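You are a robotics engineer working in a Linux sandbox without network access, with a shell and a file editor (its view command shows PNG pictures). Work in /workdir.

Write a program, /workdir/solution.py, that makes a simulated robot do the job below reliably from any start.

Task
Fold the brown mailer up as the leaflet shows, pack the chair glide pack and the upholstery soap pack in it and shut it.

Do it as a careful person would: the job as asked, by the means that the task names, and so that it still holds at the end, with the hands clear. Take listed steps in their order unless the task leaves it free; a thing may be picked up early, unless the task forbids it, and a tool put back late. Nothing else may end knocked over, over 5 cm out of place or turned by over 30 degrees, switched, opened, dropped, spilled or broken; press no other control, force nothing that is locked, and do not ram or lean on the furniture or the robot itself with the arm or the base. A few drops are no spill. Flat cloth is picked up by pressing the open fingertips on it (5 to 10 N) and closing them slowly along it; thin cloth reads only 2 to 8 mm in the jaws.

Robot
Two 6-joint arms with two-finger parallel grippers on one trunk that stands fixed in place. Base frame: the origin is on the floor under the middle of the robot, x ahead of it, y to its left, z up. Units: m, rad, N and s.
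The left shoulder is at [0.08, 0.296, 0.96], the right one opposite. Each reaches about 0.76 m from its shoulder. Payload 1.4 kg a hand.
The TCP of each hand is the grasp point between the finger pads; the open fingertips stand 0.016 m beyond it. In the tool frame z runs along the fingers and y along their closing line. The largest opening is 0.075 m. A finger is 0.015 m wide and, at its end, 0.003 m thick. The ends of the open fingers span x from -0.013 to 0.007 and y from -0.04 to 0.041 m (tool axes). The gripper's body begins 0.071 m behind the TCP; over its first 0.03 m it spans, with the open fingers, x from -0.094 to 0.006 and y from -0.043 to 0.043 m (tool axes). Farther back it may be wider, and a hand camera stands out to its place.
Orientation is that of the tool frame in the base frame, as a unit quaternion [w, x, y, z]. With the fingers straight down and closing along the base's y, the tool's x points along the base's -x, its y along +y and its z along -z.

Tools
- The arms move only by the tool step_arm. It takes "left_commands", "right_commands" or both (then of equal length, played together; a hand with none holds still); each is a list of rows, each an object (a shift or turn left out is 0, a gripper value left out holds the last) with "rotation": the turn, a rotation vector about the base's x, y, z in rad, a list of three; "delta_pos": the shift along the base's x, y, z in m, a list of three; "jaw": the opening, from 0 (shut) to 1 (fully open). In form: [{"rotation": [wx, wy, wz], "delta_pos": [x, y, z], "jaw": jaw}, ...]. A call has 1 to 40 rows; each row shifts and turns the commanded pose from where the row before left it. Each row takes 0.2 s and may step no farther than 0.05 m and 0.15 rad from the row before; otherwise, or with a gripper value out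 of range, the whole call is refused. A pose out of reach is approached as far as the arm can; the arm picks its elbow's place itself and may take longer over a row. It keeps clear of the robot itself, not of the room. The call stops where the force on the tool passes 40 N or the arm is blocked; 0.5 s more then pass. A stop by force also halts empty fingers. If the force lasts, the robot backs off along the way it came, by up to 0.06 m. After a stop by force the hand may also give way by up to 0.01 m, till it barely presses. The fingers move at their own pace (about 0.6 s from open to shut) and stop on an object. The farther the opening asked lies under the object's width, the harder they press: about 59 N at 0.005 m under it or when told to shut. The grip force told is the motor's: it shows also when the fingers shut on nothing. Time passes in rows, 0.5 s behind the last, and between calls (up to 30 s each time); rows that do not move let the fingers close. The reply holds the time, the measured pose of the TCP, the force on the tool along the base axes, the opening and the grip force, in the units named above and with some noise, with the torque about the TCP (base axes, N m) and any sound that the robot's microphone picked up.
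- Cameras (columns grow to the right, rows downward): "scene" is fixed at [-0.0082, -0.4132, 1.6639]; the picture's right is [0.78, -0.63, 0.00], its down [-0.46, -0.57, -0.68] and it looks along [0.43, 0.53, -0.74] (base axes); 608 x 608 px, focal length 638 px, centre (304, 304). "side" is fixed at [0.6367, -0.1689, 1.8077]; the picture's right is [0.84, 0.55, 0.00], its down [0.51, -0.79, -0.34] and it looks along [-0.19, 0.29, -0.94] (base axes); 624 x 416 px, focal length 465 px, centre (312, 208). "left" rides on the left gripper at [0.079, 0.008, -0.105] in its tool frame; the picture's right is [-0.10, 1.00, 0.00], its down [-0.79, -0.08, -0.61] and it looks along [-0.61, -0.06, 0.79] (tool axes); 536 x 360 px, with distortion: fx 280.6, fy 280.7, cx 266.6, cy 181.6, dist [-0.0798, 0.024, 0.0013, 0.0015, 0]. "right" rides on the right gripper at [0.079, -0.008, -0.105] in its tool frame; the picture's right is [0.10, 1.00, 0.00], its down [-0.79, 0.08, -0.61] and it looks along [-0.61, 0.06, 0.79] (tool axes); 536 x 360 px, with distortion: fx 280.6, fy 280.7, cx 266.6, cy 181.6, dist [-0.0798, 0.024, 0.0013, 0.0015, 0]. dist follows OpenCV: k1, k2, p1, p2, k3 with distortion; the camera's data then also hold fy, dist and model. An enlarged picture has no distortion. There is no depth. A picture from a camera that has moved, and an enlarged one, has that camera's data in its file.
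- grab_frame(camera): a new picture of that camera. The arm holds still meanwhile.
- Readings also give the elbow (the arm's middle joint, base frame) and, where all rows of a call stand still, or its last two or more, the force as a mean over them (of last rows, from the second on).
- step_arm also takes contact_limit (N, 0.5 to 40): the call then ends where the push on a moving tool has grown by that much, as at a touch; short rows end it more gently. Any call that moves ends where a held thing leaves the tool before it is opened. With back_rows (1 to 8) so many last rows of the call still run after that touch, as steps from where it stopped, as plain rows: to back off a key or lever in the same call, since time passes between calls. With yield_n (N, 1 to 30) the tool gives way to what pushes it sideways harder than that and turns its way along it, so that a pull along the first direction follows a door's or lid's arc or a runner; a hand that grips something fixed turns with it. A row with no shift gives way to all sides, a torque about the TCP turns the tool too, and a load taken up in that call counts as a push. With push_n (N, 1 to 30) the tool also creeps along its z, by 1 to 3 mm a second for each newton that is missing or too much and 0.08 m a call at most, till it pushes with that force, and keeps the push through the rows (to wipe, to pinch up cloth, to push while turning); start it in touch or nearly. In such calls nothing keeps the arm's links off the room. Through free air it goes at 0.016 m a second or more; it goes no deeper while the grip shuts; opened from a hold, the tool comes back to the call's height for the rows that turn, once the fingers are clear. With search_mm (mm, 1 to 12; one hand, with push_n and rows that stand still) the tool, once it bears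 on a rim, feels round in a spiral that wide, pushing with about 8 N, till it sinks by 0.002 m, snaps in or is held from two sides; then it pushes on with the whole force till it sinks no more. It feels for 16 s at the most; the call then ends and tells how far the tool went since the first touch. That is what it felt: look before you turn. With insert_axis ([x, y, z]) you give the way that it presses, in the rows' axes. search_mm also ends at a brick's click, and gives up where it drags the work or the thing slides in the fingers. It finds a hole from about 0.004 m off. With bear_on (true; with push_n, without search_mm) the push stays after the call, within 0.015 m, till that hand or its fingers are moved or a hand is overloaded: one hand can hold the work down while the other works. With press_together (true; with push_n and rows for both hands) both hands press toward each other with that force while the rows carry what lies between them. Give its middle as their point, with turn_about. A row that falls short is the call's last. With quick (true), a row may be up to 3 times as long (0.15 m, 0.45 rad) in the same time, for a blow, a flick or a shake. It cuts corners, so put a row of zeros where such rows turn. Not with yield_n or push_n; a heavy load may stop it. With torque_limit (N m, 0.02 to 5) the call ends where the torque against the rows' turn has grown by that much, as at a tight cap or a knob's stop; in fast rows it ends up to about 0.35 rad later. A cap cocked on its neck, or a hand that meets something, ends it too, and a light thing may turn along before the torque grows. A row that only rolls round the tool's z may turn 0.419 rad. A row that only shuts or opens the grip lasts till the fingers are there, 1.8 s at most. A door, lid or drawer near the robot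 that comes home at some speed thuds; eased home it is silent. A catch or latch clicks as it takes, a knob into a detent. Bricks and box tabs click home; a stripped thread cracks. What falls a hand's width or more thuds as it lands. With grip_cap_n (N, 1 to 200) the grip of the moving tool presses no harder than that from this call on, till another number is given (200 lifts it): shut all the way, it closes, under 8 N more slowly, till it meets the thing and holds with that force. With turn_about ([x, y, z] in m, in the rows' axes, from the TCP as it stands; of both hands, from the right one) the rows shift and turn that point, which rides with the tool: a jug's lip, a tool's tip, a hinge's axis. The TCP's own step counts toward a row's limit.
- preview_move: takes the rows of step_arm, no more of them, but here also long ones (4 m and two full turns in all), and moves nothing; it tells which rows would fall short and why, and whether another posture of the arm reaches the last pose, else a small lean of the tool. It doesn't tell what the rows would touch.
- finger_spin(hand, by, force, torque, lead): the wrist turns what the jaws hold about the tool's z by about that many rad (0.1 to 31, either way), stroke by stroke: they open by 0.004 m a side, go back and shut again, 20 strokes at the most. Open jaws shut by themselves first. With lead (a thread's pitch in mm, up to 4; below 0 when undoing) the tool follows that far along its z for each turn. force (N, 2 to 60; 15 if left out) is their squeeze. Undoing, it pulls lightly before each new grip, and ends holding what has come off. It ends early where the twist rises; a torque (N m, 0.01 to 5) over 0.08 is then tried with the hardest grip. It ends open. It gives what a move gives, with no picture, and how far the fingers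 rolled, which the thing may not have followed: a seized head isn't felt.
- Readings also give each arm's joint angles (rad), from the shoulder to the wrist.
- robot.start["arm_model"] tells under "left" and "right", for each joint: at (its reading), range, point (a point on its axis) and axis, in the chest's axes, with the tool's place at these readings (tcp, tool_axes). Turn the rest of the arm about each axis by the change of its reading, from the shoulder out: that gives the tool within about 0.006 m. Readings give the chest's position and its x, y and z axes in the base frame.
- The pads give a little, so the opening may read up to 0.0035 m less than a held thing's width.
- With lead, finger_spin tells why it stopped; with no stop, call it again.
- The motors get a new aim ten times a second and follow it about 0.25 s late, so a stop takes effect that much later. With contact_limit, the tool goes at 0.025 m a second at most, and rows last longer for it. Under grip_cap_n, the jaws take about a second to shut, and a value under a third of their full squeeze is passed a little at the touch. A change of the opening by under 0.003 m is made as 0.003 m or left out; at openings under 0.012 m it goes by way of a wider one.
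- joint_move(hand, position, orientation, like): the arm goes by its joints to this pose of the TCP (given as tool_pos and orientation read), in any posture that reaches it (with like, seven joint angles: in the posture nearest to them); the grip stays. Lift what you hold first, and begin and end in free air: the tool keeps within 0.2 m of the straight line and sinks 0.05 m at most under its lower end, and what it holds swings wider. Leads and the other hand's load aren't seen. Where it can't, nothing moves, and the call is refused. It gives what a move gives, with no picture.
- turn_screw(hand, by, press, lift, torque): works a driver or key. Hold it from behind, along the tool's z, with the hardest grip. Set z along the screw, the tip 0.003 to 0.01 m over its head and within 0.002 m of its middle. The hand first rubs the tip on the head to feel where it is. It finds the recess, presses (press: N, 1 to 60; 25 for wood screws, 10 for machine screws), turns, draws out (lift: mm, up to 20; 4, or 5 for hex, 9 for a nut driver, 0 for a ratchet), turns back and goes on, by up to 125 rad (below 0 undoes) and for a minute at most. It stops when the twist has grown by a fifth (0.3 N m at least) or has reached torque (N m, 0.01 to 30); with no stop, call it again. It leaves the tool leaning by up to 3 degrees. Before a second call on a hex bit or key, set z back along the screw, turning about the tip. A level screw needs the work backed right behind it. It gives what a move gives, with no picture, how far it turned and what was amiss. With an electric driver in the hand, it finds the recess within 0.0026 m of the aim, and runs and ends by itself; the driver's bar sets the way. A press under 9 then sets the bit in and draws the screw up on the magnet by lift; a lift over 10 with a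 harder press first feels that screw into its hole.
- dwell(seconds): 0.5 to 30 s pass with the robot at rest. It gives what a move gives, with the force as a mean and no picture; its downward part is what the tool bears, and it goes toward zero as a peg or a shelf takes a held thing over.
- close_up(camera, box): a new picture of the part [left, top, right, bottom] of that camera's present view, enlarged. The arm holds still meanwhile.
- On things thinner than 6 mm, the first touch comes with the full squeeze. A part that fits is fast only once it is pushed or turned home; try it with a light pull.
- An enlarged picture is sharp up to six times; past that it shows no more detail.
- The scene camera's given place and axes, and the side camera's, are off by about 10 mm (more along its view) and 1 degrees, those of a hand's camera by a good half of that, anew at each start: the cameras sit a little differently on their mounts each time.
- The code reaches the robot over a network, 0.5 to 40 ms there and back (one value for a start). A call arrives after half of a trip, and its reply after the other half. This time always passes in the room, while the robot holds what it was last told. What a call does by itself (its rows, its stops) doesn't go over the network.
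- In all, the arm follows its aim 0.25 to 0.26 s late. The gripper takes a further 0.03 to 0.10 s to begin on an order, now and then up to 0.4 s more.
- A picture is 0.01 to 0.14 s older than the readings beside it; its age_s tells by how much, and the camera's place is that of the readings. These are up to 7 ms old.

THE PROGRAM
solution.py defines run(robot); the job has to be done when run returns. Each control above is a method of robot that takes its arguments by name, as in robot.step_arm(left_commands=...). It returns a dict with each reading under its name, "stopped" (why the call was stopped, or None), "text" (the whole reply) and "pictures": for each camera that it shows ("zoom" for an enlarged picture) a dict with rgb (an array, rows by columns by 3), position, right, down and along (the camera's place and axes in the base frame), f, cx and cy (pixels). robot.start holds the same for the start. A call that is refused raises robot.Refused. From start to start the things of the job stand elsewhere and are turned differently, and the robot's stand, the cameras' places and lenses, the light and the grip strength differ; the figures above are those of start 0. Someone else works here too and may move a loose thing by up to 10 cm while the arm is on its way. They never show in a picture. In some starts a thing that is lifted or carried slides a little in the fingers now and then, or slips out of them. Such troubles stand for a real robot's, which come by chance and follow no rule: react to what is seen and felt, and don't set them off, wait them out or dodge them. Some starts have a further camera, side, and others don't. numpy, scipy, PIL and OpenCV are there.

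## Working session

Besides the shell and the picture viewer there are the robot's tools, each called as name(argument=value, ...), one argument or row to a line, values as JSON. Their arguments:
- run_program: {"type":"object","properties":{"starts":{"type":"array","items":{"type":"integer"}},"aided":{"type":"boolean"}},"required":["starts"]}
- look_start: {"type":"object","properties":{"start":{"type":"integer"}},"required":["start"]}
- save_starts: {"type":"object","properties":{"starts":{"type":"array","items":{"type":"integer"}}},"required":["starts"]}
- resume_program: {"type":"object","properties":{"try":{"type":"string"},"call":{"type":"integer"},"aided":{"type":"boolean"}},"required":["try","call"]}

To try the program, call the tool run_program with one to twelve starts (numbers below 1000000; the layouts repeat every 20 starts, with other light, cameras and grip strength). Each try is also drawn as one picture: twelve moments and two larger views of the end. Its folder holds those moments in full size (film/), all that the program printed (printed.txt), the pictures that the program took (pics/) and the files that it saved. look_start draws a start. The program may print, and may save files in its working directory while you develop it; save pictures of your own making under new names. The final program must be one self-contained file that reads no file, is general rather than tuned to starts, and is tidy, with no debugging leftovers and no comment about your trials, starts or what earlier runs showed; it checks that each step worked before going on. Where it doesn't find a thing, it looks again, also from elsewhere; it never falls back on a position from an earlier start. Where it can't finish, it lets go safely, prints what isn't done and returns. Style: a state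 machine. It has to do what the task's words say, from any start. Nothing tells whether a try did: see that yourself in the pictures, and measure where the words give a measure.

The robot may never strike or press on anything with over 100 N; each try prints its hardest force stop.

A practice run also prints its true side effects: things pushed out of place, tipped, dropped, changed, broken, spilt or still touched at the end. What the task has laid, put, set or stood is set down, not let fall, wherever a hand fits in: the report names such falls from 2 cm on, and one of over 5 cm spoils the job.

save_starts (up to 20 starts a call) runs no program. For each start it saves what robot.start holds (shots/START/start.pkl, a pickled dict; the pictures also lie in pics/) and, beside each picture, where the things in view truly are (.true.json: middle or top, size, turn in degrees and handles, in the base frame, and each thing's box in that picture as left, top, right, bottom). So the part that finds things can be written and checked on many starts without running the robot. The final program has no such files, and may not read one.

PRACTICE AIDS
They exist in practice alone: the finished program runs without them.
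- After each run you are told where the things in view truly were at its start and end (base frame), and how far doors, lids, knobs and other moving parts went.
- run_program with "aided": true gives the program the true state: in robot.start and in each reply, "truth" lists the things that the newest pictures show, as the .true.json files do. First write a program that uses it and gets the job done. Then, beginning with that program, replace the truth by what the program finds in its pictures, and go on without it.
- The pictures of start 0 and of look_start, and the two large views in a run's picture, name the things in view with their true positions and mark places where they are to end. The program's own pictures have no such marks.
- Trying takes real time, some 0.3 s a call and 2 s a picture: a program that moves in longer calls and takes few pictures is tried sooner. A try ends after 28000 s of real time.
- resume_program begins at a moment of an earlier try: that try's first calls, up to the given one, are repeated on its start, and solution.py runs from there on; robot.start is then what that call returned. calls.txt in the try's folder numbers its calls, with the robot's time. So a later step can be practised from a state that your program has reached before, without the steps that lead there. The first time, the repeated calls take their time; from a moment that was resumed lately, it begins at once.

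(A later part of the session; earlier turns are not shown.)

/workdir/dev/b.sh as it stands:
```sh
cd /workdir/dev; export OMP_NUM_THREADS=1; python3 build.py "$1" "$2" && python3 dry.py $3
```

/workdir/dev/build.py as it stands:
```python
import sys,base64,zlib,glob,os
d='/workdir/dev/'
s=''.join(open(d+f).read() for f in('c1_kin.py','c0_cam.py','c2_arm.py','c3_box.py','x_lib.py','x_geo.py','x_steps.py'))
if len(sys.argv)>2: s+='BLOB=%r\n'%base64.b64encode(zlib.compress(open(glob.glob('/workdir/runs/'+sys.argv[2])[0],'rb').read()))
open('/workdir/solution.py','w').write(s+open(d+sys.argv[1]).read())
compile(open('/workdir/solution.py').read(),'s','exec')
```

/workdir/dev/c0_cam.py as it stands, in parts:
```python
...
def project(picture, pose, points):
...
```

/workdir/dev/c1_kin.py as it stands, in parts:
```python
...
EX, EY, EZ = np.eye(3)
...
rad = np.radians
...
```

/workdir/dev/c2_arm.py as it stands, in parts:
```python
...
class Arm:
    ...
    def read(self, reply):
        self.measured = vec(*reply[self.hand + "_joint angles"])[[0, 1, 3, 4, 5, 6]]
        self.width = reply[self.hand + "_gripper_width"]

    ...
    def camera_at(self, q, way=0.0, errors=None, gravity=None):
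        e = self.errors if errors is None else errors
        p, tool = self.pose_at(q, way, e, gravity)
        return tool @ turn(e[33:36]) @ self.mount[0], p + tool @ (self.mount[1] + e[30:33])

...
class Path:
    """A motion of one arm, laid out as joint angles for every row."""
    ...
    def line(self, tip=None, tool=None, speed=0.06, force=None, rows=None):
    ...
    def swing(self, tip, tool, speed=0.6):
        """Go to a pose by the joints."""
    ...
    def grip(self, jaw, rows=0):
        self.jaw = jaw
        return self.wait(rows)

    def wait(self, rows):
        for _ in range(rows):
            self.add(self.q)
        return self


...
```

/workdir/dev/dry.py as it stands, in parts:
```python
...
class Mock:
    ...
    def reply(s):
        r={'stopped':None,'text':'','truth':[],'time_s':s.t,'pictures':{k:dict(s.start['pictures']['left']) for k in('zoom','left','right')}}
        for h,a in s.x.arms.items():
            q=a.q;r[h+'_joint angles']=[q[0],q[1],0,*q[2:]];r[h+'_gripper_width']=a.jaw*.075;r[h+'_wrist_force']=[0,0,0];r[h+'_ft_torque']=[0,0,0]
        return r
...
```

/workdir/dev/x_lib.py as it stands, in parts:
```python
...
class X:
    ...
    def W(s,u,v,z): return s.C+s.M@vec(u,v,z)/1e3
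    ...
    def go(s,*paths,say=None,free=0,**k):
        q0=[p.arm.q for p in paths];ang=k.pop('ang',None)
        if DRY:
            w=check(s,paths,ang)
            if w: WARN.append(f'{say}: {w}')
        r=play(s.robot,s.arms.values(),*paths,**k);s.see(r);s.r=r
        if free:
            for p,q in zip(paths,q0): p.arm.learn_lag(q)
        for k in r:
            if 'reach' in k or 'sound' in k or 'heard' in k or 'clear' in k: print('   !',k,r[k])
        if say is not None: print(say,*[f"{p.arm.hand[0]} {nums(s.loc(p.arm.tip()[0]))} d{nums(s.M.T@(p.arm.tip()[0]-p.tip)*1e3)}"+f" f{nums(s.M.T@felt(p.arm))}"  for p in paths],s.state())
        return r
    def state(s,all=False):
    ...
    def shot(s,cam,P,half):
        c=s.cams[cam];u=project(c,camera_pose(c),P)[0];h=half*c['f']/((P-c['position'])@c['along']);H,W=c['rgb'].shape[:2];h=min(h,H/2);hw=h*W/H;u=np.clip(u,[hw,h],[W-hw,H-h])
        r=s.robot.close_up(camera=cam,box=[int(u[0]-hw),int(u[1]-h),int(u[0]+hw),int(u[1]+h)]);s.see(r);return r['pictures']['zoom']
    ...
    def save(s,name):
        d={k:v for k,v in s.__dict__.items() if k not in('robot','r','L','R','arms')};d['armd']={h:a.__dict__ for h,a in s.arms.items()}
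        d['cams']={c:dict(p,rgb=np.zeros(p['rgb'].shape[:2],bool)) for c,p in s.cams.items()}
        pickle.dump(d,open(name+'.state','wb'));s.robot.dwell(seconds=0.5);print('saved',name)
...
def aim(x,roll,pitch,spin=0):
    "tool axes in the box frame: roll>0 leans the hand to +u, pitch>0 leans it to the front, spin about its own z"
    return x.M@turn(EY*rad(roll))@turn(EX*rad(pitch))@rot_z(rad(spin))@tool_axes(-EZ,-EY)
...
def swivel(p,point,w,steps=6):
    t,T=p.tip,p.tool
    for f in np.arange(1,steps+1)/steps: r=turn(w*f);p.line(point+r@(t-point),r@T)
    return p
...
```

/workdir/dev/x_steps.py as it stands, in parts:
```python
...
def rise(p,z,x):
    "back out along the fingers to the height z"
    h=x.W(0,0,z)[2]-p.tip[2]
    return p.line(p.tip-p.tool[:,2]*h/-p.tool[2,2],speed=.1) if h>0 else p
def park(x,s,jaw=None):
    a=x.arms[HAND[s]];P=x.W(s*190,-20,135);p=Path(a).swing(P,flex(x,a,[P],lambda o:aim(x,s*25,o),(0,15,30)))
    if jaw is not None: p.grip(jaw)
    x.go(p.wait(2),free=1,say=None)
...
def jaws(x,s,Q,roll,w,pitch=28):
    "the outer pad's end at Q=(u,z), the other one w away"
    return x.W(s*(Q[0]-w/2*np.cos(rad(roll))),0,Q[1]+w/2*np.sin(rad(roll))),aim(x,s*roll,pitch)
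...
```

View /workdir/v/a.png

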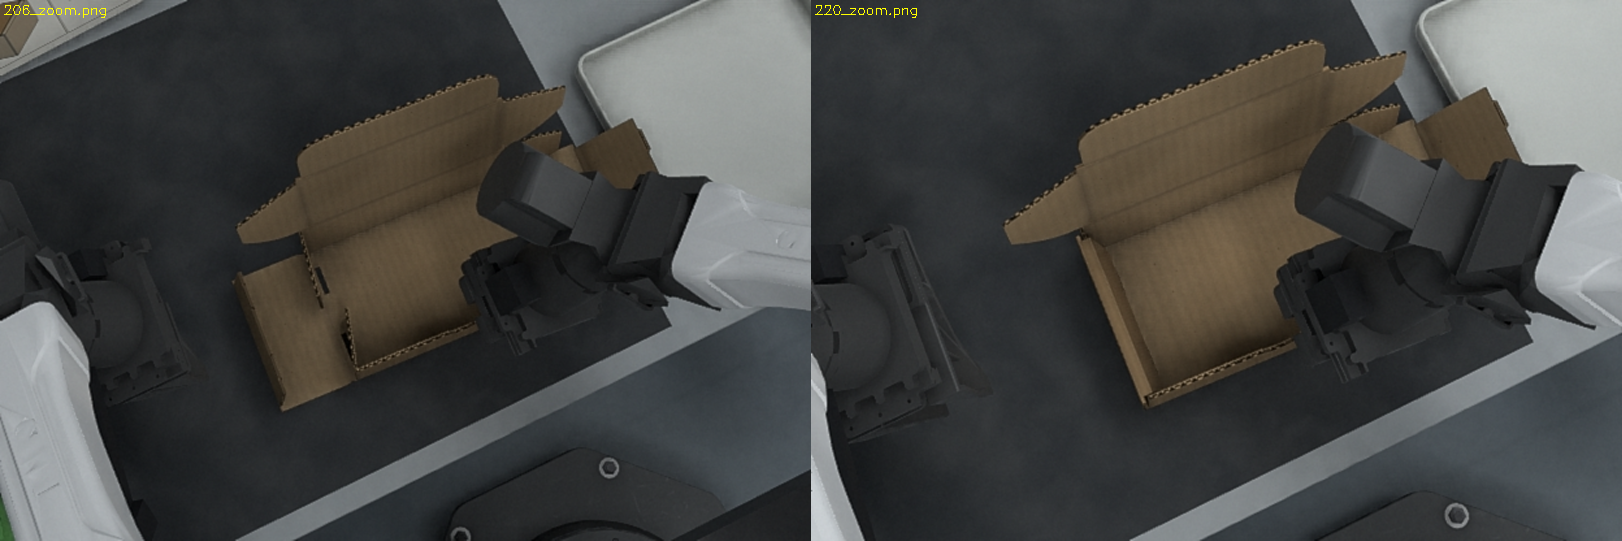

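```bash
cd /workdir/dev; python3 - <<'E'
s=open('x_lib.py').read()
s=s.replace("        for k in r:\n","        for l in r['text'].splitlines():\n            if any(w in l.lower() for w in('click','thud','crack','microphone')): print('   !!',l[:150])\n        for k in r:\n")
open('x_lib.py','w').write(s)
E
cat > e23.py <<'E'
@guarded
def run(x,L,R):
    s=-1;a=L;P,T=jaws(x,s,(101,10),0,36)
    x.go(Path(a).swing(P-T[:,2]*.09,T).grip(.48,3),free=1);x.go(Path(a).line(P).wait(2),say='around')
    x.go(Path(a).grip(0).line(jaws(x,s,(95,10),0,10)[0],rows=3).wait(6),say='squeeze');print('w',a.width,x.r['left_finger_force'],[k for k in x.r if 'left' not in k and 'right' not in k])
    x.go(Path(a).line(force=[0,0,-8],rows=3).wait(3),say='down');print('w',a.width)
    x.go(Path(a).line(force=[0,0,0],rows=2).grip(.4,4),say='open')
    x.go(Path(a).grip(0).wait(6),say='again');print('w',a.width)
    x.go(rise(Path(a).grip(.4,4),120,x).wait(1),say='free');park(x,-1);x.shot('side',x.W(0,0,40),.18);print(x.state(1));x.save('left')
E
./b.sh e23.py '048*/left.state'
```

```text
around l (-83,-1,10) d(0,-1,0) f(0,0,0) ?
squeeze l (-90,-0,10) d(1,-0,-0) f(0,0,0) ?

Traceback (most recent call last):
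  File "/workdir/dev/dry.py", line 20, in <module>
    with contextlib.redirect_stdout(out): g['run'](m)
  File "solution.py", line 551, in run
    try: f(x,x.L,x.R)
  File "solution.py", line 810, in run
    x.go(Path(a).grip(0).line(jaws(x,s,(95,10),0,10)[0],rows=3).wait(6),say='squeeze');print('w',a.width,x.r['left_finger_force'],[k for k in x.r if 'left' not in k and 'KeyError: 'left_finger_force'
```

resume_program(
  try="048_start9",
  call=174,
  aided=true,
)

```text
start 9: the program ran to its end; ended at 523 s after 10 calls; force stops 0; side effects: mailer front is still touched; picture: runs/049_start9/film.png
truly, at the start (base frame, m): brown mailer middle [0.471, 0.198, 0.742], turned -90.0 degrees; chair glide pack middle [0.703, -0.254, 0.749], turned -159.0 degrees; brown mailer inside top [0.475, 0.198, 0.743], turned -90.0 degrees; upholstery soap pack middle [0.686, -0.116, 0.749], turned -6.0 degrees; green cloth middle [0.403, 0.527, 0.763], its own corners [[0.314, 0.554, 0.742], [0.399, 0.488, 0.741], [0.333, 0.481, 0.747], [0.495, 0.652, 0.745]], 22% lying open; brown mailer left front ear middle [0.385, 0.313, 0.742], turned to -0.0 degrees (shut 90.0, open 0.0); brown mailer left inner wall middle [0.472, 0.392, 0.741], turned to 0.0 degrees (shut 90.0, open 0.0); white tray middle [0.435, -0.235, 0.752], turned -90.0 degrees; brown mailer left wall top middle [0.471, 0.357, 0.742], turned to 0.0 degrees (shut 90.0, open 0.0); teal lint roller middle [0.55, 0.455, 0.832], turned -90.0 degrees; brown mailer left outer wall middle [0.471, 0.323, 0.742], turned to -0.0 degrees (shut 90.0, open 0.0); sticky roll middle [0.55, 0.555, 0.79], turned -90.0 degrees; brown mailer front wall middle [0.383, 0.198, 0.742], turned to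 0.0 degrees (shut 90.0, open 0.0); brown mailer left back ear middle [0.558, 0.312, 0.742], turned to 0.0 degrees (shut 90.0, open 0.0); clear cover middle [0.635, 0.525, 0.8], turned -90.0 degrees
truly, at the end (base frame, m): brown mailer middle [0.43, 0.061, 0.741], turned -93.0 degrees; chair glide pack middle [0.703, -0.254, 0.749], turned -159.0 degrees; brown mailer inside top [0.434, 0.061, 0.743], turned -93.0 degrees; upholstery soap pack middle [0.686, -0.116, 0.749], turned -6.0 degrees; brown mailer front wall middle [0.374, 0.065, 0.773], turned to 90.4 degrees (shut 90.0, open 0.0); brown mailer right front ear middle [0.367, -0.05, 0.772], turned to 1.0 degrees (shut 90.0, open 0.0); brown mailer right outer wall middle [0.422, -0.063, 0.742], turned to 0.7 degrees (shut 90.0, open 0.0); brown mailer right wall top middle [0.421, -0.097, 0.745], turned to 44.1 degrees (shut 90.0, open 0.0); brown mailer back wall middle [0.49, 0.058, 0.773], turned to 82.5 degrees (shut 90.0, open 0.0); brown mailer right back ear middle [0.484, -0.057, 0.771], turned to -1.0 degrees (shut 90.0, open 0.0); brown mailer left lid wing middle [0.503, 0.162, 0.859], turned to 9.1 degrees (shut 90.0, open 0.0); brown mailer right inner wall middle [0.419, -0.119, 0.771], turned to 6.4 degrees (shut 90.0, open 0.0); brown mailer left wall top middle [0.435, 0.151, 0.806], turned to 69.7 degrees (shut 90.0, open 0.0); brown mailer left front ear middle [0.404, 0.153, 0.771], turned to 89.5 degrees (shut 90.0, open 0.0); brown mailer left inner wall middle [0.435, 0.148, 0.776], turned to 108.8 degrees (shut 90.0, open 0.0); brown mailer right lid wing middle [0.494, -0.048, 0.859], turned to 0.7 degrees (shut 90.0, open 0.0)
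truly, parts that move: brown mailer left front ear turns from 90 (shut) to 0 (open) degrees: -0 at the start, -0 to 103.5 on the way, 89.5 at the end; brown mailer left inner wall turns from 90 (shut) to 0 (open) degrees: 0 at the start, 0 to 111.5 on the way, 108.8 at the end; brown mailer left wall top turns from 90 (shut) to 0 (open) degrees: 0 at the start, 0 to 94.1 on the way, 69.7 at the end; brown mailer left outer wall turns from 90 (shut) to 0 (open) degrees: -0 at the start, -0 to 90.8 on the way, 89.8 at the end; brown mailer front wall turns from 90 (shut) to 0 (open) degrees: 0 at the start, 0 to 91.1 on the way, 90.4 at the end; brown mailer left back ear turns from 90 (shut) to 0 (open) degrees: 0 at the start, 0 to 99.2 on the way, 89.5 at the end; brown mailer right front ear turns from 90 (shut) to 0 (open) degrees: 1.1 at the start, 1 to 1.1 on the way, 1 at the end; brown mailer right outer wall turns from 90 (shut) to 0 (open) degrees: 0.5 at the start, 0.4 to 2.4 on the way, 0.7 at the end
around l (-81,-1,10) d(2,-1,-0) f(-0,0,0) li=97
squeeze l (-89,1,11) d(1,1,1) f(0,0,-1) box[2.  0.1 2. ] y0 t0 lt=68 li=112
w 0.0084 51.2 ['stopped', 'text', 'time_s', 'chest position', 'chest axes', 'truth', 'pictures']
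down l (-89,-1,8) d(1,-1,-1) f(-0,-0,-7) box[2.  0.1 2. ] y0 t0
w 0.0084
open l (-89,0,10) d(1,0,0) f(-0,0,-1) box[2.  0.1 1. ] y0 t0 lt=70 li=109
again l (-89,0,10) d(1,0,0) f(-0,0,-1) box[2.  0.1 1. ] y0 t0 li=110
w 0.0084
free l (-88,-55,121) d(2,4,1) f(-0,-1,0) box[2.  0.1 1. ] y0 t0 li=109
box[2.  0.1 1. ] y0 t0 F=90 B=82 lfe=90 rfe=1 rbe=-1 lt=70 rt=44 li=109 ri=6 lw=9
saved left
```

```bash
cd /workdir/dev; sed -i "s/r\[h+'_wrist_force'\]=\[0,0,0\]/r[h+'_wrist_force']=[0,0,0];r[h+'_finger_force']=0/" dry.py; cat > e24.py <<'E'
@guarded
def run(x,L,R):
    s=-1;a=L;T=aim(x,s*3,15,s*90);P=x.W(s*85,5,66)
    x.go(Path(a).swing(P+EZ*.04,T).grip(0,3),free=1,ang={'back':85});x.go(Path(a).line(P).wait(2),say='on')
    for f in(3,6,10,15): x.go(Path(a).line(force=[0,0,-f],rows=2).wait(3),say=f)
    print(x.r['text'][-400:])
    x.go(Path(a).line(force=[0,0,0],rows=2).line(P+EZ*.04),say='off');park(x,-1);x.shot('side',x.W(0,0,40),.18);print(x.state(1));x.save('left')
E
./b.sh e24.py '049*/left.state'; tail -1 ../runs/049*/calls.txt
```

```text
dry ok 20 s
None: hands=4
on: hands=-11
3: hands=-11
6: hands=-11
10: hands=-11
15: hands=-11
off: hands=-11
184 523.1 s dwell
```

```bash
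cd /workdir/dev; sed -i 's/aim(x,s\*3,15,s\*90);P=x.W(s\*85,5,66)/aim(x,s*22,12,s*90);P=x.W(s*86,8,67)/' e24.py; ./b.sh e24.py '049*/left.state'
```

```text
dry ok 19 s
```

resume_program(
  try="049_start9",
  call=184,
  aided=true,
)

```text
start 9: the program ran to its end; ended at 543 s after 10 calls; force stops 0; side effects: mailer front is still touched; picture: runs/050_start9/film.png
truly, at the start (base frame, m): brown mailer middle [0.471, 0.198, 0.742], turned -90.0 degrees; chair glide pack middle [0.703, -0.254, 0.749], turned -159.0 degrees; brown mailer inside top [0.475, 0.198, 0.743], turned -90.0 degrees; upholstery soap pack middle [0.686, -0.116, 0.749], turned -6.0 degrees; green cloth middle [0.403, 0.527, 0.763], its own corners [[0.314, 0.554, 0.742], [0.399, 0.488, 0.741], [0.333, 0.481, 0.747], [0.495, 0.652, 0.745]], 22% lying open; brown mailer left front ear middle [0.385, 0.313, 0.742], turned to -0.0 degrees (shut 90.0, open 0.0); brown mailer left inner wall middle [0.472, 0.392, 0.741], turned to 0.0 degrees (shut 90.0, open 0.0); white tray middle [0.435, -0.235, 0.752], turned -90.0 degrees; brown mailer left wall top middle [0.471, 0.357, 0.742], turned to 0.0 degrees (shut 90.0, open 0.0); teal lint roller middle [0.55, 0.455, 0.832], turned -90.0 degrees; brown mailer left outer wall middle [0.471, 0.323, 0.742], turned to -0.0 degrees (shut 90.0, open 0.0); sticky roll middle [0.55, 0.555, 0.79], turned -90.0 degrees; brown mailer front wall middle [0.383, 0.198, 0.742], turned to 0.0 degrees (shut 90.0, open 0.0); brown mailer left back ear middle [0.558, 0.312, 0.742], turned to 0.0 degrees (shut 90.0, open 0.0); clear cover middle [0.635, 0.525, 0.8], turned -90.0 degrees
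truly, at the end (base frame, m): brown mailer middle [0.43, 0.062, 0.741], turned -93.0 degrees; chair glide pack middle [0.703, -0.254, 0.749], turned -159.0 degrees; brown mailer inside top [0.434, 0.061, 0.743], turned -93.0 degrees; upholstery soap pack middle [0.686, -0.116, 0.749], turned -6.0 degrees; brown mailer front wall middle [0.374, 0.065, 0.773], turned to 90.4 degrees (shut 90.0, open 0.0); brown mailer right front ear middle [0.367, -0.05, 0.772], turned to 1.0 degrees (shut 90.0, open 0.0); brown mailer right outer wall middle [0.423, -0.063, 0.742], turned to 0.7 degrees (shut 90.0, open 0.0); brown mailer right wall top middle [0.421, -0.097, 0.745], turned to 44.1 degrees (shut 90.0, open 0.0); brown mailer left lid wing middle [0.503, 0.162, 0.859], turned to 9.1 degrees (shut 90.0, open 0.0); brown mailer back wall middle [0.49, 0.058, 0.773], turned to 82.5 degrees (shut 90.0, open 0.0); brown mailer right back ear middle [0.484, -0.057, 0.771], turned to -1.0 degrees (shut 90.0, open 0.0); brown mailer left wall top middle [0.435, 0.152, 0.806], turned to 69.9 degrees (shut 90.0, open 0.0); brown mailer right inner wall middle [0.419, -0.119, 0.771], turned to 6.3 degrees (shut 90.0, open 0.0); brown mailer left inner wall middle [0.435, 0.147, 0.776], turned to 108.0 degrees (shut 90.0, open 0.0); brown mailer right lid wing middle [0.494, -0.048, 0.859], turned to 0.7 degrees (shut 90.0, open 0.0); brown mailer left outer wall middle [0.435, 0.155, 0.773], turned to 89.8 degrees (shut 90.0, open 0.0)
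truly, parts that move: brown mailer left front ear turns from 90 (shut) to 0 (open) degrees: -0 at the start, -0 to -0 on the way, -0 at the end; brown mailer left inner wall turns from 90 (shut) to 0 (open) degrees: 0 at the start, 0 to 111.5 on the way, 108 at the end; brown mailer left wall top turns from 90 (shut) to 0 (open) degrees: 0 at the start, 0 to 75 on the way, 69.9 at the end; brown mailer left outer wall turns from 90 (shut) to 0 (open) degrees: -0 at the start, -0 to 90 on the way, 89.8 at the end; brown mailer front wall turns from 90 (shut) to 0 (open) degrees: 0 at the start, 0 to 90.6 on the way, 90.4 at the end; brown mailer left back ear turns from 90 (shut) to 0 (open) degrees: 0 at the start, 0 to 89.6 on the way, 89.5 at the end; brown mailer right front ear turns from 90 (shut) to 0 (open) degrees: 1 at the start, 1 to 1 on the way, 1 at the end; brown mailer right outer wall turns from 90 (shut) to 0 (open) degrees: 0.8 at the start, 0.7 to 0.8 on the way, 0.7 at the end
on l (-87,7,68) d(-1,-1,1) f(1,1,-0) 
3 l (-87,6,68) d(-1,-2,0) f(0,1,-3) 
6 l (-88,6,67) d(-2,-2,0) f(1,0,-6) 
10 l (-87,5,66) d(-1,-3,-1) f(0,0,-9) 
15 l (-89,4,65) d(-3,-4,-2) f(0,0,-14) 
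-1.57, -2.38, 11.58]
right_ft_torque: [0.2, -0.05, -0.03]
right_gripper_width: 0.0023
right_finger_force: 51.1
right_joint angles: [0.745, 0.625, 0.0, 1.824, 0.278, 1.229, -0.721]
right_elbow: [0.1882, -0.182, 1.1739]
left joints allow a turn about the tool's z of: [0.873, -3.316]
chest position: [-0.0004, -0.0002, 0.96]
chest axes: [[1.0, 0.0, 0.0004], [0.0, 1.0, 0.0001], [-0.0004, -0.0001, 1.0]]
off l (-87,10,106) d(-1,2,-1) f(0,-1,0) 
F=90 B=82 rfe=1 rbe=-1 lo=90 lt=70 rt=44 li=108 ri=6 lw=9
saved left
```

```bash
cd /workdir/dev; cat > e25.py <<'E'
@guarded
def run(x,L,R):
    s=-1;a=L;P,T=jaws(x,s,(101,12),0,24)
    x.go(Path(a).swing(P-T[:,2]*.09,T).grip(.32,3),free=1);x.go(Path(a).line(P).wait(2),say='around')
    pr=lambda:print('  w',a.width,x.r['left_finger_force'],[x.T['brown mailer left '+k]['now'] for k in('outer wall','wall top','inner wall')])
    for cap in(2,5,10):
        x.go(Path(a).grip(0).wait(10),say=cap,grip_cap_n=cap);pr()
        x.go(Path(a).line(force=[0,0,-8],rows=4).wait(3));pr()
        x.go(swivel(Path(a),P,x.M@EY*rad(10),4).wait(2));pr()
        x.go(Path(a).line(P,T,force=[0,0,0],rows=3).grip(.32,4));pr()
    x.go(rise(Path(a).grip(.4,4),120,x).wait(1),say='free',grip_cap_n=200);park(x,-1);x.shot('side',x.W(0,0,40),.18);print(x.state(1));x.save('left')
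E
./b.sh e25.py '050*/left.state'; tail -1 ../runs/050*/calls.txt
```

```text
dry ok 36 s
None: hands=-5
None: hands=4
None: hands=-5
None: hands=4
None: hands=-5
None: hands=4
194 543.0 s dwell
```

```bash
cd /workdir/dev; sed -i 's/(101,12),0,24/(101,11),6,26/; s/EY\*rad(10)/EY*rad(7)/; s/\.32,/.35,/g' e25.py; ./b.sh e25.py '050*/left.state'
```

```text
dry ok 37 s
```

resume_program(
  try="050_start9",
  call=194,
  aided=true,
)

```text
start 9: the program ran to its end; ended at 584 s after 18 calls; force stops 0; side effects: mailer front is still touched; picture: runs/051_start9/film.png
truly, at the start (base frame, m): brown mailer middle [0.471, 0.198, 0.742], turned -90.0 degrees; chair glide pack middle [0.703, -0.254, 0.749], turned -159.0 degrees; brown mailer inside top [0.475, 0.198, 0.743], turned -90.0 degrees; upholstery soap pack middle [0.686, -0.116, 0.749], turned -6.0 degrees; green cloth middle [0.403, 0.527, 0.763], its own corners [[0.314, 0.554, 0.742], [0.399, 0.488, 0.741], [0.333, 0.481, 0.747], [0.495, 0.652, 0.745]], 22% lying open; brown mailer left front ear middle [0.385, 0.313, 0.742], turned to -0.0 degrees (shut 90.0, open 0.0); brown mailer left inner wall middle [0.472, 0.392, 0.741], turned to 0.0 degrees (shut 90.0, open 0.0); white tray middle [0.435, -0.235, 0.752], turned -90.0 degrees; brown mailer left wall top middle [0.471, 0.357, 0.742], turned to 0.0 degrees (shut 90.0, open 0.0); teal lint roller middle [0.55, 0.455, 0.832], turned -90.0 degrees; brown mailer left outer wall middle [0.471, 0.323, 0.742], turned to -0.0 degrees (shut 90.0, open 0.0); sticky roll middle [0.55, 0.555, 0.79], turned -90.0 degrees; brown mailer front wall middle [0.383, 0.198, 0.742], turned to 0.0 degrees (shut 90.0, open 0.0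); brown mailer left back ear middle [0.558, 0.312, 0.742], turned to 0.0 degrees (shut 90.0, open 0.0); clear cover middle [0.635, 0.525, 0.8], turned -90.0 degrees
truly, at the end (base frame, m): brown mailer middle [0.43, 0.062, 0.741], turned -93.0 degrees; chair glide pack middle [0.703, -0.254, 0.749], turned -159.0 degrees; brown mailer inside top [0.434, 0.062, 0.743], turned -93.0 degrees; upholstery soap pack middle [0.686, -0.116, 0.749], turned -6.0 degrees; brown mailer front wall middle [0.374, 0.065, 0.773], turned to 90.4 degrees (shut 90.0, open 0.0); brown mailer right front ear middle [0.368, -0.049, 0.772], turned to 0.9 degrees (shut 90.0, open 0.0); brown mailer right outer wall middle [0.423, -0.063, 0.742], turned to 0.7 degrees (shut 90.0, open 0.0); brown mailer right wall top middle [0.421, -0.096, 0.745], turned to 44.1 degrees (shut 90.0, open 0.0); brown mailer left lid wing middle [0.503, 0.163, 0.859], turned to 9.1 degrees (shut 90.0, open 0.0); brown mailer back wall middle [0.49, 0.059, 0.773], turned to 82.5 degrees (shut 90.0, open 0.0); brown mailer right back ear middle [0.484, -0.056, 0.771], turned to -0.9 degrees (shut 90.0, open 0.0); brown mailer left wall top middle [0.435, 0.152, 0.806], turned to 69.7 degrees (shut 90.0, open 0.0); brown mailer right inner wall middle [0.42, -0.118, 0.771], turned to 6.3 degrees (shut 90.0, open 0.0); brown mailer left inner wall middle [0.434, 0.148, 0.776], turned to 108.6 degrees (shut 90.0, open 0.0); brown mailer right lid wing middle [0.495, -0.047, 0.859], turned to 0.7 degrees (shut 90.0, open 0.0); brown mailer left outer wall middle [0.435, 0.156, 0.773], turned to 89.8 degrees (shut 90.0, open 0.0)
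truly, parts that move: brown mailer left front ear turns from 90 (shut) to 0 (open) degrees: -0 at the start, -0 to -0 on the way, -0 at the end; brown mailer left inner wall turns from 90 (shut) to 0 (open) degrees: 0 at the start, 0 to 108.8 on the way, 108.6 at the end; brown mailer left wall top turns from 90 (shut) to 0 (open) degrees: 0 at the start, 0 to 69.9 on the way, 69.7 at the end; brown mailer left outer wall turns from 90 (shut) to 0 (open) degrees: -0 at the start, -0 to 90 on the way, 89.8 at the end; brown mailer front wall turns from 90 (shut) to 0 (open) degrees: 0 at the start, 0 to 90.5 on the way, 90.4 at the end; brown mailer left back ear turns from 90 (shut) to 0 (open) degrees: 0 at the start, 0 to 89.6 on the way, 89.5 at the end; brown mailer right front ear turns from 90 (shut) to 0 (open) degrees: 1 at the start, 0.9 to 1 on the way, 0.9 at the end; brown mailer right outer wall turns from 90 (shut) to 0 (open) degrees: 0.7 at the start, 0.7 to 0.7 on the way, 0.7 at the end
around l (-87,1,13) d(1,1,0) f(-0,-0,1) 
2 l (-88,1,13) d(-0,1,0) f(-0,-0,1) 
  w 0.0122 5.2 [89.8, 69.6, 108.1]
  w 0.0122 4.9 [89.8, 69.6, 108.1]
  w 0.0116 2.7 [89.8, 69.6, 108.2]
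  w 0.0267 0.0 [89.8, 69.9, 107.9]
5 l (-88,-0,10) d(-0,-1,-2) f(-1,-1,1) 
  w 0.0122 8.3 [89.8, 69.7, 108.0]
  w 0.0122 7.7 [89.8, 69.7, 108.1]
  w 0.0116 4.0 [89.8, 69.6, 108.2]
  w 0.0264 0.0 [89.8, 69.9, 107.9]
10 l (-88,0,11) d(-0,0,-2) f(-0,-1,1) 
  w 0.0119 10.1 [89.8, 69.6, 108.4]
  w 0.0119 9.3 [89.8, 69.6, 108.4]
  w 0.011 9.5 [90.0, 69.4, 108.7]
  w 0.0267 0.1 [89.8, 69.6, 108.8]
free l (-99,-54,119) d(0,3,-1) f(-0,-1,2) 
F=90 B=82 lo=90 lt=70 rt=44 li=109 ri=6 lw=9
saved left
```

```bash
cd /workdir/dev; cat > e26.py <<'E'
@guarded
def run(x,L,R):
    x.shot('side',x.W(-85,0,20),.08)
    T=aim(x,-10,30,-20);x.go(Path(L).swing(x.W(-50,0,85),T).wait(3),ang={'back':83});p=x.robot.grab_frame(camera='left')['pictures']['left']
    u=project(p,L.camera_at(L.measured,L.way),x.W(-85,0,3))[0];x.robot.close_up(camera='left',box=[int(max(0,u[0]-90)),int(max(0,u[1]-70)),int(max(0,u[0]-90)+180),int(max(0,u[1]-70)+130)])
E
./b.sh e26.py '051*/left.state'; tail -1 ../runs/051*/calls.txt
```

```text
dry ok 4 s

212 584.1 s dwell
```

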